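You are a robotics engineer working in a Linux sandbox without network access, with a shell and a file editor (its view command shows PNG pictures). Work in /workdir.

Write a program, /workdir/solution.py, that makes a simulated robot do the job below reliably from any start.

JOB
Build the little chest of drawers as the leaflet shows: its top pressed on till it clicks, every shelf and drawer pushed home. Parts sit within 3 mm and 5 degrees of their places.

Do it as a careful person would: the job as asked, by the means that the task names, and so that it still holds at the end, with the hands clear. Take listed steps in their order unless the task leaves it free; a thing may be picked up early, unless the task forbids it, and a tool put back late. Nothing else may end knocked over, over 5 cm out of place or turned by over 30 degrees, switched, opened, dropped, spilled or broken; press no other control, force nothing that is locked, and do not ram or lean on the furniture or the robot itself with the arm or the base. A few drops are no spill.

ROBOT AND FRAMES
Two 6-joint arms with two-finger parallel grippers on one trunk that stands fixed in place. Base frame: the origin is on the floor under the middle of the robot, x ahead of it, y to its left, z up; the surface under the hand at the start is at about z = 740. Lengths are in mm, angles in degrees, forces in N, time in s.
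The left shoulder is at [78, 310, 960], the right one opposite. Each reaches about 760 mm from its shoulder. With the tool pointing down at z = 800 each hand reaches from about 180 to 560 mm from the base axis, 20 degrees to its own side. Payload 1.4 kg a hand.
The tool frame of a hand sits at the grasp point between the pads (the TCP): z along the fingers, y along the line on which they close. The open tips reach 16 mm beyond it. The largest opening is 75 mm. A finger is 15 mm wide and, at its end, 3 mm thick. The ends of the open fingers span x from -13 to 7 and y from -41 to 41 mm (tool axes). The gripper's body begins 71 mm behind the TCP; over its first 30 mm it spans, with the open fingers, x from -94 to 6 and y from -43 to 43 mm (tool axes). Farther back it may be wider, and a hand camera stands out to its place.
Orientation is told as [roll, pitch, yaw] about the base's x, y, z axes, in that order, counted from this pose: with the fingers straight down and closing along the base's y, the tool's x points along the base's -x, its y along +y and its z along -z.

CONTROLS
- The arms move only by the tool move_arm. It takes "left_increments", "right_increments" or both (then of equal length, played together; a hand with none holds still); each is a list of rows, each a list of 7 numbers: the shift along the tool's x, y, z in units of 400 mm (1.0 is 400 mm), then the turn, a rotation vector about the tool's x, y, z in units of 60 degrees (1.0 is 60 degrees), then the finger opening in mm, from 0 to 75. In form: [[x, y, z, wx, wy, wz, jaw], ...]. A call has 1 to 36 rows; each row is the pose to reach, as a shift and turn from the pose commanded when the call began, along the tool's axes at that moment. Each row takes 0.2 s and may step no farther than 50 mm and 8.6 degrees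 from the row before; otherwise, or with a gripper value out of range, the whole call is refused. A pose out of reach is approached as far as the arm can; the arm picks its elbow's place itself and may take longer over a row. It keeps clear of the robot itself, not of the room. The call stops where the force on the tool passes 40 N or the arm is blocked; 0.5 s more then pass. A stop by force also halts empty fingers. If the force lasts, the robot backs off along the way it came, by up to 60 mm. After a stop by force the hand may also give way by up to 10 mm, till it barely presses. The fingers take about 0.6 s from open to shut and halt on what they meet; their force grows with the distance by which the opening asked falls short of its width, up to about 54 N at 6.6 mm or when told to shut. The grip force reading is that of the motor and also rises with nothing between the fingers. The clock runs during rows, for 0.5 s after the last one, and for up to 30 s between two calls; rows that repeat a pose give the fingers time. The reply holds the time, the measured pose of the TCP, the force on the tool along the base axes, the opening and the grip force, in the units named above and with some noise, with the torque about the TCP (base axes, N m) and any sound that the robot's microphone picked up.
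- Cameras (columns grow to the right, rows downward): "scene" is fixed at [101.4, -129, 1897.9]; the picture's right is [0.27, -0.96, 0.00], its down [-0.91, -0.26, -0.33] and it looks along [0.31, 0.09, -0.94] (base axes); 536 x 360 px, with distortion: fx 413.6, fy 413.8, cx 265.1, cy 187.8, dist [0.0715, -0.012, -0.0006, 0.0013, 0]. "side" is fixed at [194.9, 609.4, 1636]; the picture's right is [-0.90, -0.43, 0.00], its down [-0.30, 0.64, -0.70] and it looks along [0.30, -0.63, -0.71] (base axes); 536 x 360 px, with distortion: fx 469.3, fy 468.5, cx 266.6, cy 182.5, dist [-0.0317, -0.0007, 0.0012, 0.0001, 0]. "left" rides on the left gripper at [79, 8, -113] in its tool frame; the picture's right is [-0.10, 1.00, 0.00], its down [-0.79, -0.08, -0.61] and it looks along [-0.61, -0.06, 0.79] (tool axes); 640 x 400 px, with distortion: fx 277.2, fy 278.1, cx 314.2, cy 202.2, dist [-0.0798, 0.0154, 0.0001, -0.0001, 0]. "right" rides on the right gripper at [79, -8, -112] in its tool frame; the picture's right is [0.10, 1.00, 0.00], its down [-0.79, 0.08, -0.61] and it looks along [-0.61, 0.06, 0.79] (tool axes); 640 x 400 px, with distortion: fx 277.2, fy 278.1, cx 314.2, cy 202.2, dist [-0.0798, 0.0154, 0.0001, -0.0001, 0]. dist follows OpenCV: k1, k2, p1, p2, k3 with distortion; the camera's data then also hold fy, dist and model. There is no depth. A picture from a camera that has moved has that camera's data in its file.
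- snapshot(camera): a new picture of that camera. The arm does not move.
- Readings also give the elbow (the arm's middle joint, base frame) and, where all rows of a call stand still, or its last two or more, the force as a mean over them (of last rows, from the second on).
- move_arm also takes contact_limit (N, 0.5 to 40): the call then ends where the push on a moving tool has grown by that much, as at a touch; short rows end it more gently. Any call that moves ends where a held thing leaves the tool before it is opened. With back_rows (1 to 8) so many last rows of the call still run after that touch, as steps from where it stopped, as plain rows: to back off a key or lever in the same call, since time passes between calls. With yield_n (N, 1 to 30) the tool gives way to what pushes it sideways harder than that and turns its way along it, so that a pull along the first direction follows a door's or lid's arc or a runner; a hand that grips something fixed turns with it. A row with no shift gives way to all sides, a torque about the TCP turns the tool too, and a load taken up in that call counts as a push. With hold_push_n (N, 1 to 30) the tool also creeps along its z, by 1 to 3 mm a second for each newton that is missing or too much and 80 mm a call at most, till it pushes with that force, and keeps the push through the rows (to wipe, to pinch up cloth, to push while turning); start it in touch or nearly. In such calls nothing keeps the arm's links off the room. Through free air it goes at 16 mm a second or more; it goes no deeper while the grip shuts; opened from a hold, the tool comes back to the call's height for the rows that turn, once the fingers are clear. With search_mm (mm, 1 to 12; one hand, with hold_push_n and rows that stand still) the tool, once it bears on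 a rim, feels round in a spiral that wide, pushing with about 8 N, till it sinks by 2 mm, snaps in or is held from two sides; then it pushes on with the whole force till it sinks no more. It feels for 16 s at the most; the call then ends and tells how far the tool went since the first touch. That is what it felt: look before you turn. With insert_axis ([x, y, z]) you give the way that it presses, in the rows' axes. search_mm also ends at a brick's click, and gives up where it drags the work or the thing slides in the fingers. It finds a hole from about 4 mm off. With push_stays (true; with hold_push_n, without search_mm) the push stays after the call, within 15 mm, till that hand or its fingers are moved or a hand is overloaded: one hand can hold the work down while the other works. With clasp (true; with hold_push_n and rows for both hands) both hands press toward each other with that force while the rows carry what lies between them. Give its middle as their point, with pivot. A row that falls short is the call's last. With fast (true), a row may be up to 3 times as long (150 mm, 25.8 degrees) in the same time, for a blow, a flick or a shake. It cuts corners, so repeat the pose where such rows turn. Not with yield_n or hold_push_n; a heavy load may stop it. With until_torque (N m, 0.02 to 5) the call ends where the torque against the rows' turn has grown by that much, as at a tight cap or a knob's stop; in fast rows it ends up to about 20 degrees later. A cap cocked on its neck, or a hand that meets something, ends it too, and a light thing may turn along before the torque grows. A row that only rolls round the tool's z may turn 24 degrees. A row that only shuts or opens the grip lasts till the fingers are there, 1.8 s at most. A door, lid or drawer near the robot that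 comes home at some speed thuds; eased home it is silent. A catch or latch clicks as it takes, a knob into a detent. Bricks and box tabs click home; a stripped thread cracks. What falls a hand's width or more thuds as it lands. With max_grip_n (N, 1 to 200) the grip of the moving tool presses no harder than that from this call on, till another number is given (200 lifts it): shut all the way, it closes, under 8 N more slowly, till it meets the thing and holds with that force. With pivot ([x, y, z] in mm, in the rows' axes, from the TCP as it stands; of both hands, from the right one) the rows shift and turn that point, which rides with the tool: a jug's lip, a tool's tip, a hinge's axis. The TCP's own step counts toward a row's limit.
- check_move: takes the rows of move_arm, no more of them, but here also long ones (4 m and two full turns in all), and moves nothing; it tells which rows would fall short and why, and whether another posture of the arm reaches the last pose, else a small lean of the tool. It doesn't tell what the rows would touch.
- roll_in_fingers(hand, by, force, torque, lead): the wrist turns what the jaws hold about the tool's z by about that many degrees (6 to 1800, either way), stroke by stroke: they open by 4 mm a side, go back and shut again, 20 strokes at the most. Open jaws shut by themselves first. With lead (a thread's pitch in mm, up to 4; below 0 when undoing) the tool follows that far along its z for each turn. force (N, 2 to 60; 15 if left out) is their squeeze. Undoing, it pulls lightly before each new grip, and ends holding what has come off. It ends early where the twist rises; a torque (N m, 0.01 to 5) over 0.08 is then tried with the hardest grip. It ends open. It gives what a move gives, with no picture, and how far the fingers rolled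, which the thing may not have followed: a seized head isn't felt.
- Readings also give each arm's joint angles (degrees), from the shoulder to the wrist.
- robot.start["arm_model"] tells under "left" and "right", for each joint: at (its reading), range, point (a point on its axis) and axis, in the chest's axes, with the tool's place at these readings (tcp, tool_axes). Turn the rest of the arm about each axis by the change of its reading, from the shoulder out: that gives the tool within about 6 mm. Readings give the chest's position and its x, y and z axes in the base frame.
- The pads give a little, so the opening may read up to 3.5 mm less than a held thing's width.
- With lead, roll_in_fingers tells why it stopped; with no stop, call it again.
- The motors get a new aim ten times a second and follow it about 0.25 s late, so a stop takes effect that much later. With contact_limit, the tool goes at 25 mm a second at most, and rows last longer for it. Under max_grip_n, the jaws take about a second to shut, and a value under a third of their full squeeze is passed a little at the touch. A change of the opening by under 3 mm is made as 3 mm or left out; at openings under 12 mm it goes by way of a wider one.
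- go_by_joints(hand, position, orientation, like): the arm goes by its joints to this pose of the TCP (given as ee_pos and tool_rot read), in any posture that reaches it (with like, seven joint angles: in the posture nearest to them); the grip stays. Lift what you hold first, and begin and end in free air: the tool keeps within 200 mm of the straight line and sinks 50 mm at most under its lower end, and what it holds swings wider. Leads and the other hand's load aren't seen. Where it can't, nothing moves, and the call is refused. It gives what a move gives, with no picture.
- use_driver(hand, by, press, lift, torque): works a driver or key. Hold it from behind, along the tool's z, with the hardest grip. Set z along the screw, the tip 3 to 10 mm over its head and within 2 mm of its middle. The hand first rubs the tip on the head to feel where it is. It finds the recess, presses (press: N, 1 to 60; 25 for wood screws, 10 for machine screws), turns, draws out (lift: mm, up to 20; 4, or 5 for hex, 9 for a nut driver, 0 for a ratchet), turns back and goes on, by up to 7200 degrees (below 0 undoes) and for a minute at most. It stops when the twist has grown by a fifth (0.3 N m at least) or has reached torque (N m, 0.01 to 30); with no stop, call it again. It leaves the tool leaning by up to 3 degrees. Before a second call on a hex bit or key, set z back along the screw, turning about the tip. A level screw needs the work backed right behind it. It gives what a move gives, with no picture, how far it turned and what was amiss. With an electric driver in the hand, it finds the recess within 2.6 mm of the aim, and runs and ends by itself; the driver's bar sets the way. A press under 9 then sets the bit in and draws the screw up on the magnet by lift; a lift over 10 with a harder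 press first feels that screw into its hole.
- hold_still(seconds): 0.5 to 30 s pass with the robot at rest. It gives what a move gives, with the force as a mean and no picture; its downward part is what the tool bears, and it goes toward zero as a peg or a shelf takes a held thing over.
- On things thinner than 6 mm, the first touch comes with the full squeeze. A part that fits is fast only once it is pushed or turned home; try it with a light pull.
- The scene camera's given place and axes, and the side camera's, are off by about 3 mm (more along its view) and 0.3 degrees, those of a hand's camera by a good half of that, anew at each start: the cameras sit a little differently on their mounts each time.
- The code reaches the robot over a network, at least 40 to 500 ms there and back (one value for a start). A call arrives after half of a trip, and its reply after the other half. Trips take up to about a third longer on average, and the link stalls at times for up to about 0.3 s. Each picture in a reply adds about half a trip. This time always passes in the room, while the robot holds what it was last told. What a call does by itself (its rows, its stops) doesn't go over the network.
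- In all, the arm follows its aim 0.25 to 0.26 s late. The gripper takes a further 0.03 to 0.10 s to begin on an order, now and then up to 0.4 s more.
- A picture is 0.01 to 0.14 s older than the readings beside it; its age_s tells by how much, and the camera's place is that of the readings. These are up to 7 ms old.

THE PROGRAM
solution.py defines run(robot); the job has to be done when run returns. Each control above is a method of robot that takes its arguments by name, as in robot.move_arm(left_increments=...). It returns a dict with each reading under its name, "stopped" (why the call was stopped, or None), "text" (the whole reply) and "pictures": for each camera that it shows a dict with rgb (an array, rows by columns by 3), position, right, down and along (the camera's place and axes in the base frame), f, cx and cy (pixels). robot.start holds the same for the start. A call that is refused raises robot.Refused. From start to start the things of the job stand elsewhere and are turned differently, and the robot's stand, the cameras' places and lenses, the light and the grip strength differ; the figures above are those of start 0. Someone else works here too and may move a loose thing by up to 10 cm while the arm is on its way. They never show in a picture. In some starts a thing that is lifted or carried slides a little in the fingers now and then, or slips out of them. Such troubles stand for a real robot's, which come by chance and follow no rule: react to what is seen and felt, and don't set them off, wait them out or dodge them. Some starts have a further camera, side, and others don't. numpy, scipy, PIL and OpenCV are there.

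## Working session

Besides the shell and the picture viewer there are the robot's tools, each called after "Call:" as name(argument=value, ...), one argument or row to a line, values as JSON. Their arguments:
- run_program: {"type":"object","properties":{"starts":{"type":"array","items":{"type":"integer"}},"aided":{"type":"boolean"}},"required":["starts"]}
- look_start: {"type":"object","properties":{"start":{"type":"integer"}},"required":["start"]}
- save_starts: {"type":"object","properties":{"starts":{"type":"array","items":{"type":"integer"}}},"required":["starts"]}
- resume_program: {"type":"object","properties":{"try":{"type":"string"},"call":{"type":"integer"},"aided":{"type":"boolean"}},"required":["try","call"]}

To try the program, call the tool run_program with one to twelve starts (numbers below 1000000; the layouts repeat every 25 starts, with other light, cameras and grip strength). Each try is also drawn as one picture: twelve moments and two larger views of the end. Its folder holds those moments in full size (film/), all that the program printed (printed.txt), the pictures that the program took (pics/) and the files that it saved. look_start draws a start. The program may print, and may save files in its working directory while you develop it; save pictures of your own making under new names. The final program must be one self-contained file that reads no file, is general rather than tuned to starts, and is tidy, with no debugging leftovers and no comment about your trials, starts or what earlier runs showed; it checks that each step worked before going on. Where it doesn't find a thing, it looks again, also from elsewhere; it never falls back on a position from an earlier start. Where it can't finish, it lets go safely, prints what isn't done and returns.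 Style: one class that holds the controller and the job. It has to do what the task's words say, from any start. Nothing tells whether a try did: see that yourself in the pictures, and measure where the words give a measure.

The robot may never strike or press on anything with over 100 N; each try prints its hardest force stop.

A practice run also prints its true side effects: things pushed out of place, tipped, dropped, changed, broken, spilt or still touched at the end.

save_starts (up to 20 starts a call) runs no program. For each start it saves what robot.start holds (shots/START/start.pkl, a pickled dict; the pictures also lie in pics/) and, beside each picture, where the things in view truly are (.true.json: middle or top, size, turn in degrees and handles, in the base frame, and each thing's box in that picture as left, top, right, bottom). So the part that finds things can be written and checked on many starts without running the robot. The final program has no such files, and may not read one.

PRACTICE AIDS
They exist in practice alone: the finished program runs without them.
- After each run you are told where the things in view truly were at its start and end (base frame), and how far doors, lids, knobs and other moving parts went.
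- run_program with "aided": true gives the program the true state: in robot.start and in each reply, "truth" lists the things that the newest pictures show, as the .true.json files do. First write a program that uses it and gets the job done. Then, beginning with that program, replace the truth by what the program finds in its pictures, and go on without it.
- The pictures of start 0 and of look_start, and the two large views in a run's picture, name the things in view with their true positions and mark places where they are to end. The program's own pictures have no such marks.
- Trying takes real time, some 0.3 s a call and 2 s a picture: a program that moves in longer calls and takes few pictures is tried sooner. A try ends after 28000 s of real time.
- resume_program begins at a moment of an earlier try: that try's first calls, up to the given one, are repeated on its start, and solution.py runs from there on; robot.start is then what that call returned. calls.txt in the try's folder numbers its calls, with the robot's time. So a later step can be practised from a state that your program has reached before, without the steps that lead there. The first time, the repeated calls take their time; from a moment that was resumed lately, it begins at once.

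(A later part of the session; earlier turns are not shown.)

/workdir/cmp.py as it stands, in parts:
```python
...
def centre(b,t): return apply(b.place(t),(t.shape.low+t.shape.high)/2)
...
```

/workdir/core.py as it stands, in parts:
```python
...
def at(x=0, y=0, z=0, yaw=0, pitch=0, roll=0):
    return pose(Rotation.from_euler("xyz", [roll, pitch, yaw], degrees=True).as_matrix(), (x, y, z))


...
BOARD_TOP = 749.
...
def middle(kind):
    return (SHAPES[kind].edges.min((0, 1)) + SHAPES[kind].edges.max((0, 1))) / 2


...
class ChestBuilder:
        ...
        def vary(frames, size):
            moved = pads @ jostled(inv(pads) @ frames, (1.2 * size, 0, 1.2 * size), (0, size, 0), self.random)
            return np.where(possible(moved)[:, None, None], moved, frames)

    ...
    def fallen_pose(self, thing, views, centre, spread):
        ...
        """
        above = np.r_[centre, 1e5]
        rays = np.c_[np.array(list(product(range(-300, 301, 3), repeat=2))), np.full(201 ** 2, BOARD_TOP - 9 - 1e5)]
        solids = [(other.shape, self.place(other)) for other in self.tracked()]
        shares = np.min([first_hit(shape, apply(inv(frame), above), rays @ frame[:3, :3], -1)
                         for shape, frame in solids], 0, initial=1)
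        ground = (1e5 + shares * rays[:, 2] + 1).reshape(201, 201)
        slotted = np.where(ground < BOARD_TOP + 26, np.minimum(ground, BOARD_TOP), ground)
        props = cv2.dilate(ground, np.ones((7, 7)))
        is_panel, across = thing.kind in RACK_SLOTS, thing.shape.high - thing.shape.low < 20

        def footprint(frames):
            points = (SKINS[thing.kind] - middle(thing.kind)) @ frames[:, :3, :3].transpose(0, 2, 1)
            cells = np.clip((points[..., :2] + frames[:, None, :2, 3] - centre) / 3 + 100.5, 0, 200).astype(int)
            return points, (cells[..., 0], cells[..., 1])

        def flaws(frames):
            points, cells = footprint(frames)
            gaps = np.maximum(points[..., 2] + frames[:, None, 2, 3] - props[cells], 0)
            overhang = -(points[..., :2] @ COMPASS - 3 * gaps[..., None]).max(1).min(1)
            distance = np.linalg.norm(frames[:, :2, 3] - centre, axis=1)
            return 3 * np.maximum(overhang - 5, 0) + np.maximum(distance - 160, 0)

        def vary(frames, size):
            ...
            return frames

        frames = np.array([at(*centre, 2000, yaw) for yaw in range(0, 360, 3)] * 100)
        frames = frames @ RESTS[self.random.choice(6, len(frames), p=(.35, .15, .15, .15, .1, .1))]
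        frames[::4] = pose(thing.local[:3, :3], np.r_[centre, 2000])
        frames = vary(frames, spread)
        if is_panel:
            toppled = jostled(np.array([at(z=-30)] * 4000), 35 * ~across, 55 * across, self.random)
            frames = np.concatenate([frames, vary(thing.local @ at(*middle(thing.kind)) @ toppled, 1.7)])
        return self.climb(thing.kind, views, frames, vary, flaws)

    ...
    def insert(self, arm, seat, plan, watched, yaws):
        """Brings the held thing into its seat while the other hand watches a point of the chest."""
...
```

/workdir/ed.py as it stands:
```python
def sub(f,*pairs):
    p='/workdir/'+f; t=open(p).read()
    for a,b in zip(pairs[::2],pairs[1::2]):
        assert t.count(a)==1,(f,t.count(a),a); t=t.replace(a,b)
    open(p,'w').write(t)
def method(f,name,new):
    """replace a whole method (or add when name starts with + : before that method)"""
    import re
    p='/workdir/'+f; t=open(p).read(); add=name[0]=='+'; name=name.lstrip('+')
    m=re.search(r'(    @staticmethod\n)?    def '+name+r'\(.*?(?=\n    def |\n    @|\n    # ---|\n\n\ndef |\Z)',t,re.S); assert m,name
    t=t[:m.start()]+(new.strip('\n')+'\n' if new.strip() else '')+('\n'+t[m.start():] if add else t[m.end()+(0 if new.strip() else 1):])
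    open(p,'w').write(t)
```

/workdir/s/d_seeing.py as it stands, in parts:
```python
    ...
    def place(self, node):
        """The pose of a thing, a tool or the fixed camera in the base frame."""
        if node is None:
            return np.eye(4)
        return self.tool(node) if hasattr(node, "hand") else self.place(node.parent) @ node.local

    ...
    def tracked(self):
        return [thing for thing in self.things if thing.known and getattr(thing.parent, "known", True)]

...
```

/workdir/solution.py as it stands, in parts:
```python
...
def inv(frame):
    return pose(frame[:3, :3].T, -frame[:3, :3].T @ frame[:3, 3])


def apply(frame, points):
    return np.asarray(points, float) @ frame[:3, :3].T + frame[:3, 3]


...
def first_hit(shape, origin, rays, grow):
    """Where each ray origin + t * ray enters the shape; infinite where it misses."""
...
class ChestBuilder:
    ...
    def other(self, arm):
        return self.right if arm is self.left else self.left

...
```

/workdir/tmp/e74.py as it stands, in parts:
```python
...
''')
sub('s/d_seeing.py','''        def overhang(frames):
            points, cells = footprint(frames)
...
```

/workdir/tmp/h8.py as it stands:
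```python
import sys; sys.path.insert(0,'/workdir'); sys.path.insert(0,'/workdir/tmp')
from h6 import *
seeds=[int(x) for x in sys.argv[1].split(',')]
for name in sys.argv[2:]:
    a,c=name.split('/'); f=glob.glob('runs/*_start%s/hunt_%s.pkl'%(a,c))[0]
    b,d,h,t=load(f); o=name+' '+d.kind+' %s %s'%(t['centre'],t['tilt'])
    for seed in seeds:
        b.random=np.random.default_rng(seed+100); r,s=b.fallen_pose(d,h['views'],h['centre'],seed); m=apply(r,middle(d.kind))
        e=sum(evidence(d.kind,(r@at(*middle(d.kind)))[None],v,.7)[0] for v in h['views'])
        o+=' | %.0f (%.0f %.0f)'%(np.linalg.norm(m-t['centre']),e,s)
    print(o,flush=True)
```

```bash
cd /workdir && cat > tmp/e76.py <<'EOF'
import sys; sys.path.insert(0,'/workdir')
from ed import *
sub('s/d_seeing.py','''        def flaws(frames):
''','''        def flaws(frames):
            """What speaks against each pose: it would tip over, or lies far off, or has fallen upward."""
''','''            return 3 * np.maximum(overhang - 5, 0) + np.maximum(distance - 160, 0)
''','''            rise = frames[:, 2, 3] - max(start[2, 3] - 15, BOARD_TOP + 120)
            return np.maximum([3 * overhang - 15, distance - 160, 3 * rise], 0).sum(0)
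''','''        props = cv2.dilate(ground, np.ones((7, 7)))
''','''        props, start = cv2.dilate(ground, np.ones((7, 7))), thing.local @ at(*middle(thing.kind))
''','vary(thing.local @ at(*middle(thing.kind)) @ toppled, 1.7)','vary(start @ toppled, 1.7)')
EOF
python tmp/e76.py; cat s/[a-z]_*.py > core.py; sed -n '/def fallen_pose/,/def fit_board/p' core.py
(timeout 400 python tmp/h8.py 50,65,80,95 2331/218 2331/231 2331/264 2331/273 2288/226 2288/317 > tmp/c1.txt &) ; timeout 400 python tmp/h8.py 50,65,80,95 2324/82 2285/118 2326/142 2273/139 2295/157 2278/262 2278/281 > tmp/c2.txt; sleep 30; cat tmp/c1.txt tmp/c2.txt
```

```text
    def fallen_pose(self, thing, views, centre, spread):
        """Where the views show a thing that rests anyhow on the others around a centre, and how well they show it.

        A panel may also have toppled in its own plane, and stick in a slot of the rack or the plinth.
        """
        above = np.r_[centre, 1e5]
        rays = np.c_[np.array(list(product(range(-300, 301, 3), repeat=2))), np.full(201 ** 2, BOARD_TOP - 9 - 1e5)]
        solids = [(other.shape, self.place(other)) for other in self.tracked()]
        shares = np.min([first_hit(shape, apply(inv(frame), above), rays @ frame[:3, :3], -1)
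                         for shape, frame in solids], 0, initial=1)
        ground = (1e5 + shares * rays[:, 2] + 1).reshape(201, 201)
        slotted = np.where(ground < BOARD_TOP + 26, np.minimum(ground, BOARD_TOP), ground)
        props, start = cv2.dilate(ground, np.ones((7, 7))), thing.local @ at(*middle(thing.kind))
        is_panel, across = thing.kind in RACK_SLOTS, thing.shape.high - thing.shape.low < 20

        def footprint(frames):
            points = (SKINS[thing.kind] - middle(thing.kind)) @ frames[:, :3, :3].transpose(0, 2, 1)
            cells = np.clip((points[..., :2] + frames[:, None, :2, 3] - centre) / 3 + 100.5, 0, 200).astype(int)
            return points, (cells[..., 0], cells[..., 1])

        def flaws(frames):
            """What speaks against each pose: it would tip over, or lies far off, or has fallen upward."""
            points, cells = footprint(frames)
            gaps = np.maximum(points[..., 2] + frames[:, None, 2, 3] - props[cells], 0)
            overhang = -(points[..., :2] @ COMPASS - 3 * gaps[..., None]).max(1).min(1)
            distance = np.linalg.norm(frames[:, :2, 3] - centre, axis=1)
            rise = frames[:, 2, 3] - max(start[2, 3] - 15, BOARD_TOP + 120)
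            return np.maximum([3 * overhang - 15, distance - 160, 3 * rise], 0).sum(0)

        def vary(frames, size):
            frames = jostled(frames, 1.2 * size, 1.5 * min(size, 15), self.random)
            frames[::5] = frames[::5] @ FLIPS[self.random.integers(4, size=len(frames[::5]))]
            frames[:, 0, 3] = np.maximum(frames[:, 0, 3], self.board.local[0, 3] + TABLE_EDGE)
            if size > 1.6:
                points, cells = footprint(frames)
                low, high = ((level[cells] - points[..., 2]).max(1) for level in (slotted, ground))
                on_edge = is_panel & (np.abs(frames[:, 2, :3] @ across) < .2)
                frames[:, 2, 3] = np.where(on_edge, np.clip(frames[:, 2, 3], low, high), high)
            return frames

        frames = np.array([at(*centre, 2000, yaw) for yaw in range(0, 360, 3)] * 100)
        frames = frames @ RESTS[self.random.choice(6, len(frames), p=(.35, .15, .15, .15, .1, .1))]
        frames[::4] = pose(thing.local[:3, :3], np.r_[centre, 2000])
        frames = vary(frames, spread)
        if is_panel:
            toppled = jostled(np.array([at(z=-30)] * 4000), 35 * ~across, 55 * across, self.random)
            frames = np.concatenate([frames, vary(start @ toppled, 1.7)])
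        return self.climb(thing.kind, views, frames, vary, flaws)

    def fit_board(self, view, guesses, spread):
2331/218 left side [566.0, 297.0, 844.0] 30 | 51 (119 119) | 68 (172 172) | 48 (107 107) | 81 (186 185)
2331/231 left side [564.0, 295.0, 844.0] 30 | 96 (53 53) | 100 (10 10) | 87 (-3 -3) | 80 (60 60)
2331/264 left side [566.0, 295.0, 842.0] 32 | 214 (6 -27) | 154 (-37 -37) | 161 (-6 -6) | 157 (26 23)
2331/273 left side [566.0, 295.0, 842.0] 32 | 159 (24 24) | 154 (-4 -6) | 158 (18 18) | 168 (24 24)
2288/226 divider [504.0, -168.0, 847.0] 24 | 6 (135 135) | 6 (130 130) | 6 (133 133) | 6 (129 129)
2288/317 divider [504.0, -168.0, 847.0] 24 | 7 (89 89) | 7 (101 101) | 6 (96 96) | 7 (72 72)
2324/82 right side [518.0, -97.0, 855.0] 0 | 136 (-77 -77) | 165 (-57 -57) | 171 (-53 -53) | 169 (-54 -54)
2285/118 divider [512.0, 13.0, 855.0] 0 | 15 (139 139) | 15 (129 129) | 15 (120 120) | 14 (131 131)
2326/142 left side [582.0, 197.0, 853.0] 0 | 10 (559 559) | 10 (560 560) | 10 (557 557) | 10 (563 563)
2273/139 left side [579.0, 119.0, 853.0] 0 | 9 (231 231) | 9 (229 229) | 9 (231 231) | 9 (228 228)
2295/157 left side [571.0, 146.0, 853.0] 0 | 8 (336 336) | 8 (338 338) | 9 (341 341) | 8 (336 336)
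2278/262 top [390.0, 174.0, 786.0] 0 | 4 (1700 1700) | 4 (1691 1691) | 4 (1693 1693) | 4 (1685 1685)
2278/281 top [475.0, 86.0, 794.0] 1 | 5 (756 756) | 5 (758 758) | 5 (757 757) | 5 (757 757)
```

```bash
cd /workdir && cat > tmp/e77.py <<'EOF'
import sys; sys.path.insert(0,'/workdir')
from ed import *
sub('s/d_seeing.py','max(start[2, 3] - 15, BOARD_TOP + 120)','max(start[2, 3], BOARD_TOP + 120)',
'''        above = np.r_[centre, 1e5]
        rays = np.c_[np.array(list(product(range(-300, 301, 3), repeat=2))), np.full(201 ** 2, BOARD_TOP - 9 - 1e5)]
        solids = [(other.shape, self.place(other)) for other in self.tracked()]
        shares = np.min([first_hit(shape, apply(inv(frame), above), rays @ frame[:3, :3], -1)
                         for shape, frame in solids], 0, initial=1)
        ground = (1e5 + shares * rays[:, 2] + 1).reshape(201, 201)
        slotted = np.where(ground < BOARD_TOP + 26, np.minimum(ground, BOARD_TOP), ground)
        props, start = cv2.dilate(ground, np.ones((7, 7))), thing.local @ at(*middle(thing.kind))
''','''        ground, start = self.heights(centre), thing.local @ at(*middle(thing.kind))
        slotted = np.where(ground < BOARD_TOP + 26, np.minimum(ground, BOARD_TOP), ground)
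        props = cv2.dilate(ground, np.ones((7, 7)))
''')
method('s/d_seeing.py','+fallen_pose','''
    def heights(self, centre):
        """How high the table and the known things reach, in cells of 3 mm around a centre."""
        above = np.r_[centre, 1e5]
        rays = np.c_[np.array(list(product(range(-300, 301, 3), repeat=2))), np.full(201 ** 2, BOARD_TOP - 9 - 1e5)]
        solids = [(thing.shape, self.place(thing)) for thing in self.tracked()]
        shares = np.min([first_hit(shape, apply(inv(frame), above), rays @ frame[:3, :3], -1)
                         for shape, frame in solids], 0, initial=1)
        return (1e5 + shares * rays[:, 2] + 1).reshape(201, 201)
''')
EOF
python tmp/e77.py; ./build.sh; python tmp/smoke.py; python tmp/unused.py | grep -v "self$\|keyword once"; awk 'length>120' solution.py; timeout 200 python tmp/h8.py 50,80 2288/226 2330/183 2286/588 2273/329; diff final_057.py solution.py; cp solution.py cand_064.py; md5sum solution.py
```

```text
smoke ok
unused def __init__
2288/226 divider [504.0, -168.0, 847.0] 24 | 6 (134 134) | 6 (129 129)
2330/183 divider [446.0, 112.0, 788.0] 70 | 8 (1312 1312) | 8 (1228 1228)
2286/588 drawer [315.0, -415.0, 775.0] 90 | 11 (1193 1193) | 12 (1194 1194)
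2273/329 shelf [376.0, -55.0, 761.0] 0 | 8 (1002 1002) | 8 (1003 1003)
299a300,301
> # The manners of pinching: the jaws' slant, and the mm by which the tips stay short of their usual depth.
> PLAIN_MANNERS, AWKWARD_MANNERS = ((0, 0),), ((0, 5), (26, 0), (-26, 0), (36, 0), (-36, 0))
416a419
> COMPASS = np.array([at(yaw=yaw)[:2, 0] for yaw in range(0, 360, 30)]).T
450,451c453,454
< def all_grips(kind, slants=(0,)):
<     """The usual grips for moving a part, and pinches at these slants from all sides from which the hand has room."""
---
> def all_grips(kind, manners=PLAIN_MANNERS):
>     """The usual grips for moving a part, and pinches in these manners from all sides from which the hand has room."""
453c456
<     for (axis, width, opening, past, points), angle in product(PINCHES[kind], slants):
---
>     for (axis, width, opening, past, points), (angle, short) in product(PINCHES[kind], manners):
457c460
<         tools = [at(*point) @ turned @ tool_at(0, 0, 0, yaw, lean) @ at(z=past - 16)
---
>         tools = [at(*point) @ turned @ tool_at(0, 0, 0, yaw, lean) @ at(z=max(past - short, 1) - 16)
600,601c603,604
<         eye = centre + 400 * line
<         rays = screen @ np.linalg.svd(line[None])[2][1:] - 400 * line
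---
>         eye, across = centre + 400 * line, np.linalg.svd(line[None])[2][1:]
>         rays = screen @ across - 400 * line
605a609,610
>         close = np.linalg.norm((spots[edge, None] - spots[seen]) @ across.T, axis=2) < 4
>         crowding = np.maximum(close @ np.linalg.norm(ways[seen] @ across.T, axis=1) / 8, 1)  # piled edges count once
607c612
<                       ways[edge] * len(seen) / 80, 25 * len(hit)))
---
>                       ways[edge] * len(seen) / 80 / crowding[:, None], 25 * len(hit)))
1360,1361c1365,1369
<     def climb(self, kind, views, frames, vary):
<         """The pose that the views bear out best. Guesses at a part's middle climb side by side; the worst drop out."""
---
>     def climb(self, kind, views, frames, vary, flaws=lambda frames: 0):
>         """The pose that the views bear out best, and its score.
> 
>         Guesses at a part's middle climb side by side, and the worst drop out.
>         """
1364c1372,1373
<             scores = sum(evidence(kind, broods.reshape(-1, 4, 4), view, blur) for view in views)
---
>             guesses = broods.reshape(-1, 4, 4)
>             scores = sum(evidence(kind, guesses, view, blur) for view in views) - len(views) * flaws(guesses)
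1369c1378
<         return best[0] @ at(*-middle(kind))
---
>         return best[0] @ at(*-middle(kind)), scores.max()
1389,1392c1398
<         return self.climb(thing.kind, [self.with_clues(view, thing)], frames, vary)
< 
<     def fallen_pose(self, thing, views, centre):
<         """Where the views show a thing that lies anyhow on the others, around a centre.
---
>         return self.climb(thing.kind, [self.with_clues(view, thing)], frames, vary)[0]
1394,1395c1400,1401
<         A panel may also have toppled in its own plane, and stick in a slot of the rack or the plinth.
<         """
---
>     def heights(self, centre):
>         """How high the table and the known things reach, in cells of 3 mm around a centre."""
1398c1404
<         solids = [(other.shape, self.place(other)) for other in self.tracked()]
---
>         solids = [(thing.shape, self.place(thing)) for thing in self.tracked()]
1401c1407,1414
<         ground = (1e5 + shares * rays[:, 2] + 1).reshape(201, 201)
---
>         return (1e5 + shares * rays[:, 2] + 1).reshape(201, 201)
> 
>     def fallen_pose(self, thing, views, centre, spread):
>         """Where the views show a thing that rests anyhow on the others around a centre, and how well they show it.
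> 
>         A panel may also have toppled in its own plane, and stick in a slot of the rack or the plinth.
>         """
>         ground, start = self.heights(centre), thing.local @ at(*middle(thing.kind))
1402a1416
>         props = cv2.dilate(ground, np.ones((7, 7)))
1404a1419,1432
>         def footprint(frames):
>             points = (SKINS[thing.kind] - middle(thing.kind)) @ frames[:, :3, :3].transpose(0, 2, 1)
>             cells = np.clip((points[..., :2] + frames[:, None, :2, 3] - centre) / 3 + 100.5, 0, 200).astype(int)
>             return points, (cells[..., 0], cells[..., 1])
> 
>         def flaws(frames):
>             """What speaks against each pose: it would tip over, or lies far off, or has fallen upward."""
>             points, cells = footprint(frames)
>             gaps = np.maximum(points[..., 2] + frames[:, None, 2, 3] - props[cells], 0)
>             overhang = -(points[..., :2] @ COMPASS - 3 * gaps[..., None]).max(1).min(1)
>             distance = np.linalg.norm(frames[:, :2, 3] - centre, axis=1)
>             rise = frames[:, 2, 3] - max(start[2, 3], BOARD_TOP + 120)
>             return np.maximum([3 * overhang - 15, distance - 160, 3 * rise], 0).sum(0)
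> 
1410,1412c1438,1439
<                 points = (SKINS[thing.kind] - middle(thing.kind)) @ frames[:, :3, :3].transpose(0, 2, 1)
<                 cells = np.clip((points[..., :2] + frames[:, None, :2, 3] - centre) / 3 + 100.5, 0, 200).astype(int)
<                 low, high = ((level[tuple(cells.T)].T - points[..., 2]).max(1) for level in (slotted, ground))
---
>                 points, cells = footprint(frames)
>                 low, high = ((level[cells] - points[..., 2]).max(1) for level in (slotted, ground))
1420c1447
<         frames = vary(frames, 50)
---
>         frames = vary(frames, spread)
1423,1424c1450,1451
<             frames = np.concatenate([frames, vary(thing.local @ at(*middle(thing.kind)) @ toppled, 1.7)])
<         return self.climb(thing.kind, views, frames, vary)
---
>             frames = np.concatenate([frames, vary(start @ toppled, 1.7)])
>         return self.climb(thing.kind, views, frames, vary, flaws)
1699,1701c1726,1731
<         frames = np.array([self.fallen_pose(thing, views, centre) for _ in range(3)])
<         scores = sum(evidence(thing.kind, frames @ at(*middle(thing.kind)), view, .8) for view in views)
<         if not any(self.shows_at(thing, frame) for frame in frames[np.argsort(-scores)]):
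---
>         found = []
>         for spread in (50, 80, 65, 95) * 2:
>             found = sorted([*found, self.fallen_pose(thing, views, centre, spread)], key=lambda result: -result[1])
>             if len(found) > 2 and found[1][1] > .9 * found[0][1] > 50:
>                 break
>         if not any(self.shows_at(thing, frame) for frame, _ in found[:3]):
1870c1900
<         """Lifts a thing with either hand: by a usual grip, else by a pinch, or at last by a slanting one."""
---
>         """Lifts a thing with either hand: by a usual grip, else by a pinch, or at last by a shallow or slanting one."""
1872c1902
<         for slants, enough in (((0,), 3 if self.mishaps < 3 else np.inf), ((26, -26, 36, -36), 1)):
---
>         for manners, enough in ((PLAIN_MANNERS, 3 if self.mishaps < 3 else np.inf), (AWKWARD_MANNERS, 1)):
1874c1904
<                 options += self.grip_options(thing, all_grips(thing.kind, slants))
---
>                 options += self.grip_options(thing, all_grips(thing.kind, manners))
59d98afac5042405d938ccdbdb85e757  solution.py
```

Call:
run_program(
  starts=[2348,2349,2350,2351,2352,2353,2354,2355,2356,2357,2358,2359],
)

```text
start 2348: the program ran to its end; ended at 1620 s after 784 calls; force stops 0; side effects: none; picture: runs/064_start2348/film.png
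truly, at the start (base frame, mm): chest side middle [556.0, 178.0, 833.0], turned -90.0 degrees; chest divider middle [550.0, 134.0, 833.0], turned -90.0 degrees; chest side middle [556.0, 90.0, 833.0], turned -90.0 degrees; chest back panel middle [550.0, 217.0, 820.0], turned 0.0 degrees; chest shelf middle [375.0, 200.0, 761.0], turned -90.0 degrees; chest shelf middle [375.0, 114.0, 761.0], turned -90.0 degrees; chest shelf middle [375.0, 28.0, 761.0], turned -90.0 degrees; chest shelf middle [375.0, -58.0, 761.0], turned -90.0 degrees; blue screw drawer middle [383.0, -530.0, 768.0], turned -90.0 degrees; blue screw drawer middle [542.0, -360.0, 768.0], turned -90.0 degrees; yellow screw drawer middle [313.0, -180.0, 768.0], turned -5.0 degrees; yellow screw drawer middle [564.0, -526.0, 768.0], turned -91.0 degrees; red screw drawer middle [458.0, -607.0, 768.0], turned 86.0 degrees; red screw drawer middle [379.0, -425.0, 768.0], turned 44.0 degrees; chest top middle [545.0, -23.0, 771.0], turned 0.0 degrees; chest parts board middle [465.0, -200.0, 755.0], turned -90.0 degrees
truly, at the end (base frame, mm): chest side middle [583.0, -116.0, 835.0], turned -131.0 degrees; chest divider middle [535.0, -162.0, 835.0], turned -131.0 degrees; chest side middle [497.0, -215.0, 835.0], turned -131.0 degrees; chest back panel middle [582.0, -203.0, 838.0], turned -131.0 degrees; chest shelf middle [558.0, -137.0, 861.0], turned -131.0 degrees; chest shelf middle [514.0, -187.0, 861.0], turned -131.0 degrees; chest shelf middle [558.0, -137.0, 815.0], turned -131.0 degrees; chest shelf middle [514.0, -187.0, 815.0], turned -131.0 degrees; blue screw drawer middle [509.0, -183.0, 792.0], turned -131.0 degrees; blue screw drawer middle [552.0, -133.0, 792.0], turned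 -131.0 degrees; yellow screw drawer middle [552.0, -133.0, 837.0], turned -131.0 degrees; yellow screw drawer middle [509.0, -183.0, 837.0], turned -131.0 degrees; red screw drawer middle [552.0, -134.0, 883.0], turned -131.0 degrees; red screw drawer middle [509.0, -183.0, 883.0], turned -131.0 degrees; chest top middle [535.0, -161.0, 926.0], turned 49.0 degrees
While trying to slide a blue drawer in, the drawer is not where it was.

start 2349: the program ran to its end; ended at 1813 s after 773 calls; force stops 0; side effects: none; picture: runs/064_start2349/film.png
truly, at the start (base frame, mm): chest side middle [556.0, 228.0, 833.0], turned -90.0 degrees; chest divider middle [550.0, 184.0, 833.0], turned -90.0 degrees; chest side middle [556.0, 140.0, 833.0], turned -90.0 degrees; chest back panel middle [550.0, 267.0, 820.0], turned 0.0 degrees; chest shelf middle [375.0, 250.0, 761.0], turned -90.0 degrees; chest shelf middle [375.0, 164.0, 761.0], turned -90.0 degrees; chest shelf middle [375.0, 78.0, 761.0], turned -90.0 degrees; chest shelf middle [375.0, -8.0, 761.0], turned -90.0 degrees; blue screw drawer middle [351.0, -516.0, 768.0], turned 78.0 degrees; blue screw drawer middle [392.0, -157.0, 768.0], turned -171.0 degrees; yellow screw drawer middle [369.0, -295.0, 768.0], turned 90.0 degrees; yellow screw drawer middle [518.0, -516.0, 768.0], turned -161.0 degrees; red screw drawer middle [543.0, -395.0, 768.0], turned -90.0 degrees; red screw drawer middle [383.0, -395.0, 768.0], turned -90.0 degrees; chest top middle [545.0, 27.0, 771.0], turned 0.0 degrees; chest parts board middle [465.0, -150.0, 755.0], turned -90.0 degrees
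truly, at the end (base frame, mm): chest side middle [597.0, -77.0, 835.0], turned -140.0 degrees; chest divider middle [543.0, -115.0, 835.0], turned -140.0 degrees; chest side middle [496.0, -163.0, 835.0], turned -140.0 degrees; chest back panel middle [583.0, -163.0, 838.0], turned -140.0 degrees; chest shelf middle [568.0, -95.0, 861.0], turned -140.0 degrees; chest shelf middle [518.0, -138.0, 861.0], turned -140.0 degrees; chest shelf middle [568.0, -95.0, 815.0], turned -140.0 degrees; chest shelf middle [518.0, -138.0, 815.0], turned -140.0 degrees; blue screw drawer middle [565.0, -89.0, 792.0], turned -140.0 degrees; blue screw drawer middle [514.0, -132.0, 792.0], turned -140.0 degrees; yellow screw drawer middle [514.0, -132.0, 837.0], turned -140.0 degrees; yellow screw drawer middle [564.0, -89.0, 837.0], turned -139.0 degrees; red screw drawer middle [565.0, -89.0, 883.0], turned -140.0 degrees; red screw drawer middle [514.0, -132.0, 883.0], turned -140.0 degrees; chest top middle [543.0, -115.0, 926.0], turned 40.0 degrees

start 2350: the program ran to its end; ended at 1672 s after 797 calls; force stops 0; side effects: none; picture: runs/064_start2350/film.png
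truly, at the start (base frame, mm): chest side middle [556.0, 228.0, 833.0], turned -90.0 degrees; chest divider middle [550.0, 184.0, 833.0], turned -90.0 degrees; chest side middle [556.0, 140.0, 833.0], turned -90.0 degrees; chest back panel middle [550.0, 267.0, 820.0], turned 0.0 degrees; chest shelf middle [375.0, 250.0, 761.0], turned -90.0 degrees; chest shelf middle [375.0, 164.0, 761.0], turned -90.0 degrees; chest shelf middle [375.0, 78.0, 761.0], turned -90.0 degrees; chest shelf middle [375.0, -8.0, 761.0], turned -90.0 degrees; blue screw drawer middle [439.0, -551.0, 768.0], turned 160.0 degrees; blue screw drawer middle [542.0, -310.0, 768.0], turned -90.0 degrees; yellow screw drawer middle [381.0, -281.0, 768.0], turned -16.0 degrees; yellow screw drawer middle [552.0, -557.0, 768.0], turned -156.0 degrees; red screw drawer middle [543.0, -395.0, 768.0], turned -90.0 degrees; red screw drawer middle [383.0, -395.0, 768.0], turned -90.0 degrees; chest top middle [545.0, 27.0, 771.0], turned 0.0 degrees; chest parts board middle [465.0, -150.0, 755.0], turned -90.0 degrees
truly, at the end (base frame, mm): chest side middle [586.0, -63.0, 835.0], turned -136.0 degrees; chest divider middle [535.0, -104.0, 835.0], turned -137.0 degrees; chest side middle [491.0, -154.0, 835.0], turned -136.0 degrees; chest back panel middle [577.0, -149.0, 838.0], turned -136.0 degrees; chest shelf middle [559.0, -82.0, 861.0], turned -136.0 degrees; chest shelf middle [512.0, -127.0, 861.0], turned -137.0 degrees; chest shelf middle [559.0, -82.0, 815.0], turned -137.0 degrees; chest shelf middle [512.0, -127.0, 815.0], turned -137.0 degrees; blue screw drawer middle [555.0, -77.0, 792.0], turned -136.0 degrees; blue screw drawer middle [507.0, -122.0, 792.0], turned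 -136.0 degrees; yellow screw drawer middle [554.0, -77.0, 837.0], turned -136.0 degrees; yellow screw drawer middle [507.0, -122.0, 837.0], turned -137.0 degrees; red screw drawer middle [507.0, -122.0, 883.0], turned -136.0 degrees; red screw drawer middle [555.0, -77.0, 883.0], turned -136.0 degrees; chest top middle [534.0, -104.0, 926.0], turned 44.0 degrees

start 2351: the program ran to its end; ended at 1647 s after 769 calls; force stops 0; side effects: none; picture: runs/064_start2351/film.png
truly, at the start (base frame, mm): chest side middle [556.0, 278.0, 833.0], turned -90.0 degrees; chest divider middle [550.0, 234.0, 833.0], turned -90.0 degrees; chest side middle [556.0, 190.0, 833.0], turned -90.0 degrees; chest back panel middle [550.0, 317.0, 820.0], turned 0.0 degrees; chest shelf middle [375.0, 300.0, 761.0], turned -90.0 degrees; chest shelf middle [375.0, 214.0, 761.0], turned -90.0 degrees; chest shelf middle [375.0, 128.0, 761.0], turned -90.0 degrees; chest shelf middle [375.0, 42.0, 761.0], turned -90.0 degrees; blue screw drawer middle [304.0, -359.0, 768.0], turned 165.0 degrees; blue screw drawer middle [542.0, -260.0, 768.0], turned -90.0 degrees; yellow screw drawer middle [373.0, -141.0, 768.0], turned -104.0 degrees; yellow screw drawer middle [523.0, -501.0, 768.0], turned 157.0 degrees; red screw drawer middle [568.0, -357.0, 768.0], turned -75.0 degrees; red screw drawer middle [407.0, -281.0, 768.0], turned 175.0 degrees; chest top middle [545.0, 77.0, 771.0], turned 0.0 degrees; chest parts board middle [465.0, -100.0, 755.0], turned -90.0 degrees
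truly, at the end (base frame, mm): chest side middle [587.0, -11.0, 835.0], turned -134.0 degrees; chest divider middle [536.0, -54.0, 835.0], turned -135.0 degrees; chest side middle [494.0, -105.0, 835.0], turned -135.0 degrees; chest back panel middle [581.0, -97.0, 838.0], turned -135.0 degrees; chest shelf middle [560.0, -31.0, 861.0], turned -134.0 degrees; chest shelf middle [514.0, -78.0, 861.0], turned -134.0 degrees; chest shelf middle [560.0, -31.0, 815.0], turned -135.0 degrees; chest shelf middle [514.0, -78.0, 815.0], turned -135.0 degrees; blue screw drawer middle [555.0, -26.0, 792.0], turned -134.0 degrees; blue screw drawer middle [509.0, -73.0, 792.0], turned -135.0 degrees; yellow screw drawer middle [509.0, -73.0, 837.0], turned -135.0 degrees; yellow screw drawer middle [555.0, -26.0, 837.0], turned -135.0 degrees; red screw drawer middle [555.0, -26.0, 883.0], turned -135.0 degrees; red screw drawer middle [509.0, -73.0, 883.0], turned -135.0 degrees; chest top middle [536.0, -54.0, 926.0], turned 46.0 degrees; hinge box middle [360.0, -735.0, 748.0], turned -6.0 degrees

start 2352: the program ran to its end; ended at 1909 s after 865 calls; force stops 0; side effects: none; picture: runs/064_start2352/film.png
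truly, at the start (base frame, mm): chest side middle [556.0, 178.0, 833.0], turned -90.0 degrees; chest divider middle [550.0, 134.0, 833.0], turned -90.0 degrees; chest side middle [556.0, 90.0, 833.0], turned -90.0 degrees; chest back panel middle [550.0, 217.0, 820.0], turned 0.0 degrees; chest shelf middle [375.0, 200.0, 761.0], turned -90.0 degrees; chest shelf middle [375.0, 114.0, 761.0], turned -90.0 degrees; chest shelf middle [375.0, 28.0, 761.0], turned -90.0 degrees; chest shelf middle [375.0, -58.0, 761.0], turned -90.0 degrees; blue screw drawer middle [316.0, -536.0, 768.0], turned 164.0 degrees; blue screw drawer middle [542.0, -360.0, 768.0], turned -90.0 degrees; yellow screw drawer middle [382.0, -360.0, 768.0], turned -90.0 degrees; yellow screw drawer middle [545.0, -560.0, 768.0], turned 149.0 degrees; red screw drawer middle [543.0, -445.0, 768.0], turned -90.0 degrees; red screw drawer middle [340.0, -206.0, 768.0], turned 12.0 degrees; chest top middle [545.0, -23.0, 771.0], turned 0.0 degrees; hinge box middle [360.0, -835.0, 748.0], turned -6.0 degrees
truly, at the end (base frame, mm): chest side middle [581.0, -112.0, 835.0], turned -135.0 degrees; chest divider middle [530.0, -154.0, 835.0], turned -135.0 degrees; chest side middle [488.0, -205.0, 835.0], turned -135.0 degrees; chest back panel middle [574.0, -198.0, 838.0], turned -135.0 degrees; chest shelf middle [554.0, -132.0, 861.0], turned -135.0 degrees; chest shelf middle [508.0, -178.0, 861.0], turned -135.0 degrees; chest shelf middle [554.0, -132.0, 815.0], turned -135.0 degrees; chest shelf middle [508.0, -178.0, 815.0], turned -135.0 degrees; blue screw drawer middle [503.0, -174.0, 792.0], turned -135.0 degrees; blue screw drawer middle [550.0, -126.0, 792.0], turned -135.0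 degrees; yellow screw drawer middle [550.0, -126.0, 837.0], turned -135.0 degrees; yellow screw drawer middle [503.0, -174.0, 837.0], turned -135.0 degrees; red screw drawer middle [550.0, -126.0, 883.0], turned -135.0 degrees; red screw drawer middle [502.0, -174.0, 883.0], turned -135.0 degrees; chest top middle [530.0, -154.0, 926.0], turned 45.0 degrees
While trying to slide a red drawer in, the drawer is not where it was.

start 2353: the program ran to its end; ended at 1692 s after 804 calls; force stops 0; side effects: none; picture: runs/064_start2353/film.png
truly, at the start (base frame, mm): chest side middle [556.0, 278.0, 833.0], turned -90.0 degrees; chest divider middle [550.0, 234.0, 833.0], turned -90.0 degrees; chest side middle [556.0, 190.0, 833.0], turned -90.0 degrees; chest back panel middle [550.0, 317.0, 820.0], turned 0.0 degrees; chest shelf middle [375.0, 300.0, 761.0], turned -90.0 degrees; chest shelf middle [375.0, 214.0, 761.0], turned -90.0 degrees; chest shelf middle [375.0, 128.0, 761.0], turned -90.0 degrees; chest shelf middle [375.0, 42.0, 761.0], turned -90.0 degrees; blue screw drawer middle [383.0, -430.0, 768.0], turned -90.0 degrees; blue screw drawer middle [590.0, -281.0, 768.0], turned 108.0 degrees; yellow screw drawer middle [349.0, -501.0, 768.0], turned 91.0 degrees; yellow screw drawer middle [514.0, -478.0, 768.0], turned 174.0 degrees; red screw drawer middle [343.0, -217.0, 768.0], turned 179.0 degrees; red screw drawer middle [629.0, -458.0, 768.0], turned -87.0 degrees; chest top middle [545.0, 77.0, 771.0], turned 0.0 degrees; chest parts board middle [465.0, -100.0, 755.0], turned -90.0 degrees
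truly, at the end (base frame, mm): chest side middle [588.0, -12.0, 835.0], turned -136.0 degrees; chest divider middle [536.0, -53.0, 835.0], turned -136.0 degrees; chest side middle [492.0, -103.0, 835.0], turned -136.0 degrees; chest back panel middle [580.0, -98.0, 838.0], turned -136.0 degrees; chest shelf middle [560.0, -32.0, 861.0], turned -136.0 degrees; chest shelf middle [513.0, -76.0, 861.0], turned -136.0 degrees; chest shelf middle [560.0, -31.0, 815.0], turned -136.0 degrees; chest shelf middle [513.0, -77.0, 815.0], turned -136.0 degrees; blue screw drawer middle [556.0, -26.0, 792.0], turned -136.0 degrees; blue screw drawer middle [508.0, -71.0, 792.0], turned -136.0 degrees; yellow screw drawer middle [555.0, -26.0, 837.0], turned -136.0 degrees; yellow screw drawer middle [508.0, -72.0, 837.0], turned -136.0 degrees; red screw drawer middle [508.0, -72.0, 883.0], turned -136.0 degrees; red screw drawer middle [556.0, -26.0, 883.0], turned -136.0 degrees; chest top middle [536.0, -53.0, 926.0], turned 44.0 degrees; hinge box middle [360.0, -735.0, 748.0], turned -6.0 degrees
While trying to slide a blue drawer in, the drawer slipped.

start 2354: the program ran to its end; ended at 1624 s after 796 calls; force stops 0; side effects: none; picture: runs/064_start2354/film.png
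truly, at the start (base frame, mm): chest side middle [556.0, 178.0, 833.0], turned -90.0 degrees; chest divider middle [550.0, 134.0, 833.0], turned -90.0 degrees; chest side middle [556.0, 90.0, 833.0], turned -90.0 degrees; chest back panel middle [550.0, 217.0, 820.0], turned 0.0 degrees; chest shelf middle [375.0, 200.0, 761.0], turned -90.0 degrees; chest shelf middle [375.0, 114.0, 761.0], turned -90.0 degrees; chest shelf middle [375.0, 28.0, 761.0], turned -90.0 degrees; chest shelf middle [375.0, -58.0, 761.0], turned -90.0 degrees; blue screw drawer middle [374.0, -317.0, 768.0], turned 43.0 degrees; blue screw drawer middle [542.0, -360.0, 768.0], turned -90.0 degrees; yellow screw drawer middle [336.0, -173.0, 768.0], turned 73.0 degrees; yellow screw drawer middle [582.0, -555.0, 768.0], turned -179.0 degrees; red screw drawer middle [543.0, -445.0, 768.0], turned -90.0 degrees; red screw drawer middle [383.0, -445.0, 768.0], turned -90.0 degrees; chest top middle [545.0, -23.0, 771.0], turned 0.0 degrees; chest parts board middle [465.0, -200.0, 755.0], turned -90.0 degrees
truly, at the end (base frame, mm): chest side middle [584.0, -115.0, 835.0], turned -135.0 degrees; chest divider middle [533.0, -158.0, 835.0], turned -135.0 degrees; chest side middle [490.0, -208.0, 835.0], turned -135.0 degrees; chest back panel middle [577.0, -202.0, 838.0], turned -135.0 degrees; chest shelf middle [557.0, -136.0, 861.0], turned -135.0 degrees; chest shelf middle [510.0, -181.0, 861.0], turned -136.0 degrees; chest shelf middle [556.0, -135.0, 815.0], turned -135.0 degrees; chest shelf middle [510.0, -181.0, 815.0], turned -136.0 degrees; blue screw drawer middle [505.0, -177.0, 792.0], turned -135.0 degrees; blue screw drawer middle [552.0, -130.0, 792.0], turned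 -135.0 degrees; yellow screw drawer middle [552.0, -130.0, 837.0], turned -135.0 degrees; yellow screw drawer middle [505.0, -177.0, 837.0], turned -135.0 degrees; red screw drawer middle [552.0, -130.0, 883.0], turned -135.0 degrees; red screw drawer middle [505.0, -177.0, 883.0], turned -135.0 degrees; chest top middle [532.0, -157.0, 926.0], turned 45.0 degrees

start 2355: the program ran to its end; ended at 1623 s after 778 calls; force stops 0; side effects: none; picture: runs/064_start2355/film.png
truly, at the start (base frame, mm): chest side middle [556.0, 278.0, 833.0], turned -90.0 degrees; chest divider middle [550.0, 234.0, 833.0], turned -90.0 degrees; chest side middle [556.0, 190.0, 833.0], turned -90.0 degrees; chest back panel middle [550.0, 317.0, 820.0], turned 0.0 degrees; chest shelf middle [375.0, 300.0, 761.0], turned -90.0 degrees; chest shelf middle [375.0, 214.0, 761.0], turned -90.0 degrees; chest shelf middle [375.0, 128.0, 761.0], turned -90.0 degrees; chest shelf middle [375.0, 42.0, 761.0], turned -90.0 degrees; blue screw drawer middle [343.0, -469.0, 768.0], turned -49.0 degrees; blue screw drawer middle [453.0, -264.0, 768.0], turned 86.0 degrees; yellow screw drawer middle [388.0, -147.0, 768.0], turned 149.0 degrees; yellow screw drawer middle [534.0, -492.0, 768.0], turned 152.0 degrees; red screw drawer middle [543.0, -345.0, 768.0], turned -90.0 degrees; red screw drawer middle [383.0, -345.0, 768.0], turned -90.0 degrees; chest top middle [545.0, 77.0, 771.0], turned 0.0 degrees; chest parts board middle [465.0, -100.0, 755.0], turned -90.0 degrees
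truly, at the end (base frame, mm): chest side middle [586.0, -41.0, 835.0], turned -139.0 degrees; chest divider middle [532.0, -79.0, 835.0], turned -139.0 degrees; chest side middle [486.0, -127.0, 835.0], turned -139.0 degrees; chest back panel middle [572.0, -127.0, 838.0], turned -139.0 degrees; chest shelf middle [557.0, -59.0, 861.0], turned -139.0 degrees; chest shelf middle [507.0, -101.0, 861.0], turned -139.0 degrees; chest shelf middle [557.0, -59.0, 815.0], turned -139.0 degrees; chest shelf middle [507.0, -102.0, 815.0], turned -139.0 degrees; blue screw drawer middle [503.0, -96.0, 792.0], turned -139.0 degrees; blue screw drawer middle [553.0, -53.0, 792.0], turned -139.0 degrees; yellow screw drawer middle [503.0, -96.0, 837.0], turned -139.0 degrees; yellow screw drawer middle [553.0, -53.0, 837.0], turned -139.0 degrees; red screw drawer middle [553.0, -53.0, 883.0], turned -139.0 degrees; red screw drawer middle [503.0, -96.0, 883.0], turned -139.0 degrees; chest top middle [532.0, -79.0, 926.0], turned 41.0 degrees; hinge box middle [360.0, -735.0, 748.0], turned -6.0 degrees

start 2356: the program ran to its end; ended at 2000 s after 874 calls; force stops 0; side effects: none; picture: runs/064_start2356/film.png
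truly, at the start (base frame, mm): chest side middle [556.0, 278.0, 833.0], turned -90.0 degrees; chest divider middle [550.0, 234.0, 833.0], turned -90.0 degrees; chest side middle [556.0, 190.0, 833.0], turned -90.0 degrees; chest back panel middle [550.0, 317.0, 820.0], turned 0.0 degrees; chest shelf middle [375.0, 300.0, 761.0], turned -90.0 degrees; chest shelf middle [375.0, 214.0, 761.0], turned -90.0 degrees; chest shelf middle [375.0, 128.0, 761.0], turned -90.0 degrees; chest shelf middle [375.0, 42.0, 761.0], turned -90.0 degrees; blue screw drawer middle [373.0, -495.0, 768.0], turned -66.0 degrees; blue screw drawer middle [542.0, -260.0, 768.0], turned -90.0 degrees; yellow screw drawer middle [371.0, -150.0, 768.0], turned -80.0 degrees; yellow screw drawer middle [578.0, -454.0, 768.0], turned 125.0 degrees; red screw drawer middle [543.0, -345.0, 768.0], turned -90.0 degrees; red screw drawer middle [390.0, -302.0, 768.0], turned 50.0 degrees; chest top middle [545.0, 77.0, 771.0], turned 0.0 degrees; hinge box middle [360.0, -735.0, 748.0], turned -6.0 degrees
truly, at the end (base frame, mm): chest side middle [587.0, -37.0, 835.0], turned -138.0 degrees; chest divider middle [533.0, -76.0, 835.0], turned -138.0 degrees; chest side middle [488.0, -124.0, 835.0], turned -138.0 degrees; chest back panel middle [575.0, -122.0, 838.0], turned -138.0 degrees; chest shelf middle [559.0, -55.0, 861.0], turned -138.0 degrees; chest shelf middle [509.0, -99.0, 861.0], turned -139.0 degrees; chest shelf middle [559.0, -55.0, 815.0], turned -138.0 degrees; chest shelf middle [510.0, -99.0, 815.0], turned -138.0 degrees; blue screw drawer middle [505.0, -93.0, 792.0], turned -138.0 degrees; blue screw drawer middle [555.0, -49.0, 792.0], turned -138.0 degrees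; yellow screw drawer middle [554.0, -50.0, 837.0], turned -138.0 degrees; yellow screw drawer middle [505.0, -93.0, 837.0], turned -138.0 degrees; red screw drawer middle [555.0, -49.0, 883.0], turned -138.0 degrees; red screw drawer middle [506.0, -93.0, 883.0], turned -138.0 degrees; chest top middle [533.0, -76.0, 926.0], turned 42.0 degrees; hinge box middle [360.0, -735.0, 748.0], turned -6.0 degrees
While trying to slide a wood shelf in, the shelf slipped.
While trying to slide a blue drawer in, the drawer is not where it was.

start 2357: the program ran to its end; ended at 1896 s after 843 calls; force stops 0; side effects: none; picture: runs/064_start2357/film.png
truly, at the start (base frame, mm): chest side middle [506.0, 328.0, 833.0], turned -90.0 degrees; chest divider middle [500.0, 284.0, 833.0], turned -90.0 degrees; chest side middle [506.0, 240.0, 833.0], turned -90.0 degrees; chest back panel middle [500.0, 367.0, 820.0], turned 0.0 degrees; chest shelf middle [325.0, 350.0, 761.0], turned -90.0 degrees; chest shelf middle [325.0, 264.0, 761.0], turned -90.0 degrees; chest shelf middle [325.0, 178.0, 761.0], turned -90.0 degrees; chest shelf middle [325.0, 92.0, 761.0], turned -90.0 degrees; blue screw drawer middle [296.0, -428.0, 768.0], turned 61.0 degrees; blue screw drawer middle [493.0, -210.0, 768.0], turned -90.0 degrees; yellow screw drawer middle [298.0, -200.0, 768.0], turned 58.0 degrees; yellow screw drawer middle [496.0, -458.0, 768.0], turned -142.0 degrees; red screw drawer middle [494.0, -345.0, 768.0], turned -90.0 degrees; red screw drawer middle [333.0, -295.0, 768.0], turned -90.0 degrees; chest top middle [523.0, 114.0, 771.0], turned -178.0 degrees; chest plinth middle [480.0, -60.0, 761.0], turned -90.0 degrees
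truly, at the end (base frame, mm): chest side middle [556.0, -24.0, 835.0], turned -140.0 degrees; chest divider middle [502.0, -62.0, 835.0], turned -140.0 degrees; chest side middle [456.0, -109.0, 835.0], turned -140.0 degrees; chest back panel middle [542.0, -109.0, 838.0], turned -140.0 degrees; chest shelf middle [528.0, -42.0, 861.0], turned -140.0 degrees; chest shelf middle [478.0, -84.0, 861.0], turned -140.0 degrees; chest shelf middle [528.0, -41.0, 815.0], turned -140.0 degrees; chest shelf middle [478.0, -84.0, 815.0], turned -140.0 degrees; blue screw drawer middle [474.0, -78.0, 792.0], turned -140.0 degrees; blue screw drawer middle [524.0, -36.0, 792.0], turned -140.0 degrees; yellow screw drawer middle [474.0, -78.0, 837.0], turned -140.0 degrees; yellow screw drawer middle [523.0, -36.0, 837.0], turned -140.0 degrees; red screw drawer middle [474.0, -78.0, 883.0], turned -140.0 degrees; red screw drawer middle [524.0, -36.0, 883.0], turned -140.0 degrees; chest top middle [502.0, -61.0, 926.0], turned -140.0 degrees; hinge box middle [310.0, -685.0, 748.0], turned -6.0 degrees

start 2358: the program ran to its end; ended at 1566 s after 772 calls; force stops 0; side effects: none; picture: runs/064_start2358/film.png
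truly, at the start (base frame, mm): chest side middle [556.0, 178.0, 833.0], turned -90.0 degrees; chest divider middle [550.0, 134.0, 833.0], turned -90.0 degrees; chest side middle [556.0, 90.0, 833.0], turned -90.0 degrees; chest back panel middle [550.0, 217.0, 820.0], turned 0.0 degrees; chest shelf middle [375.0, 200.0, 761.0], turned -90.0 degrees; chest shelf middle [375.0, 114.0, 761.0], turned -90.0 degrees; chest shelf middle [375.0, 28.0, 761.0], turned -90.0 degrees; chest shelf middle [375.0, -58.0, 761.0], turned -90.0 degrees; blue screw drawer middle [339.0, -333.0, 768.0], turned -72.0 degrees; blue screw drawer middle [542.0, -360.0, 768.0], turned -90.0 degrees; yellow screw drawer middle [336.0, -178.0, 768.0], turned -94.0 degrees; yellow screw drawer middle [520.0, -602.0, 768.0], turned -147.0 degrees; red screw drawer middle [378.0, -615.0, 768.0], turned -73.0 degrees; red screw drawer middle [383.0, -445.0, 768.0], turned -90.0 degrees; chest top middle [545.0, -23.0, 771.0], turned 0.0 degrees; chest parts board middle [465.0, -200.0, 755.0], turned -90.0 degrees
truly, at the end (base frame, mm): chest side middle [575.0, -93.0, 835.0], turned -129.0 degrees; chest divider middle [529.0, -140.0, 835.0], turned -129.0 degrees; chest side middle [492.0, -196.0, 835.0], turned -129.0 degrees; chest back panel middle [577.0, -180.0, 838.0], turned -129.0 degrees; chest shelf middle [550.0, -116.0, 861.0], turned -128.0 degrees; chest shelf middle [509.0, -166.0, 861.0], turned -129.0 degrees; chest shelf middle [550.0, -116.0, 815.0], turned -129.0 degrees; chest shelf middle [509.0, -167.0, 815.0], turned -129.0 degrees; blue screw drawer middle [544.0, -111.0, 792.0], turned -129.0 degrees; blue screw drawer middle [503.0, -163.0, 792.0], turned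 -129.0 degrees; yellow screw drawer middle [544.0, -112.0, 837.0], turned -129.0 degrees; yellow screw drawer middle [503.0, -163.0, 837.0], turned -129.0 degrees; red screw drawer middle [503.0, -163.0, 883.0], turned -129.0 degrees; red screw drawer middle [545.0, -111.0, 883.0], turned -129.0 degrees; chest top middle [529.0, -140.0, 926.0], turned 51.0 degrees

start 2359: the program ran to its end; ended at 1761 s after 837 calls; force stops 0; side effects: none; picture: runs/064_start2359/film.png
truly, at the start (base frame, mm): chest side middle [506.0, 278.0, 833.0], turned -90.0 degrees; chest divider middle [500.0, 234.0, 833.0], turned -90.0 degrees; chest side middle [506.0, 190.0, 833.0], turned -90.0 degrees; chest back panel middle [500.0, 317.0, 820.0], turned 0.0 degrees; chest shelf middle [325.0, 300.0, 761.0], turned -90.0 degrees; chest shelf middle [325.0, 214.0, 761.0], turned -90.0 degrees; chest shelf middle [325.0, 128.0, 761.0], turned -90.0 degrees; chest shelf middle [325.0, 42.0, 761.0], turned -90.0 degrees; blue screw drawer middle [299.0, -419.0, 768.0], turned 93.0 degrees; blue screw drawer middle [492.0, -260.0, 768.0], turned -90.0 degrees; yellow screw drawer middle [324.0, -179.0, 768.0], turned 42.0 degrees; yellow screw drawer middle [384.0, -530.0, 768.0], turned -47.0 degrees; red screw drawer middle [493.0, -345.0, 768.0], turned -90.0 degrees; red screw drawer middle [322.0, -336.0, 768.0], turned 93.0 degrees; chest top middle [495.0, 77.0, 771.0], turned 0.0 degrees; chest parts board middle [415.0, -100.0, 755.0], turned -90.0 degrees
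truly, at the end (base frame, mm): chest side middle [534.0, -44.0, 835.0], turned -135.0 degrees; chest divider middle [483.0, -86.0, 835.0], turned -135.0 degrees; chest side middle [441.0, -137.0, 835.0], turned -135.0 degrees; chest back panel middle [527.0, -130.0, 838.0], turned -135.0 degrees; chest shelf middle [507.0, -64.0, 861.0], turned -135.0 degrees; chest shelf middle [460.0, -110.0, 861.0], turned -135.0 degrees; chest shelf middle [506.0, -64.0, 815.0], turned -135.0 degrees; chest shelf middle [460.0, -110.0, 815.0], turned -135.0 degrees; blue screw drawer middle [502.0, -58.0, 792.0], turned -135.0 degrees; blue screw drawer middle [455.0, -106.0, 792.0], turned -135.0 degrees; yellow screw drawer middle [502.0, -58.0, 837.0], turned -135.0 degrees; yellow screw drawer middle [456.0, -105.0, 837.0], turned -135.0 degrees; red screw drawer middle [503.0, -58.0, 883.0], turned -135.0 degrees; red screw drawer middle [456.0, -105.0, 883.0], turned -135.0 degrees; chest top middle [483.0, -86.0, 926.0], turned 45.0 degrees; hinge box middle [310.0, -735.0, 748.0], turned -6.0 degrees
```

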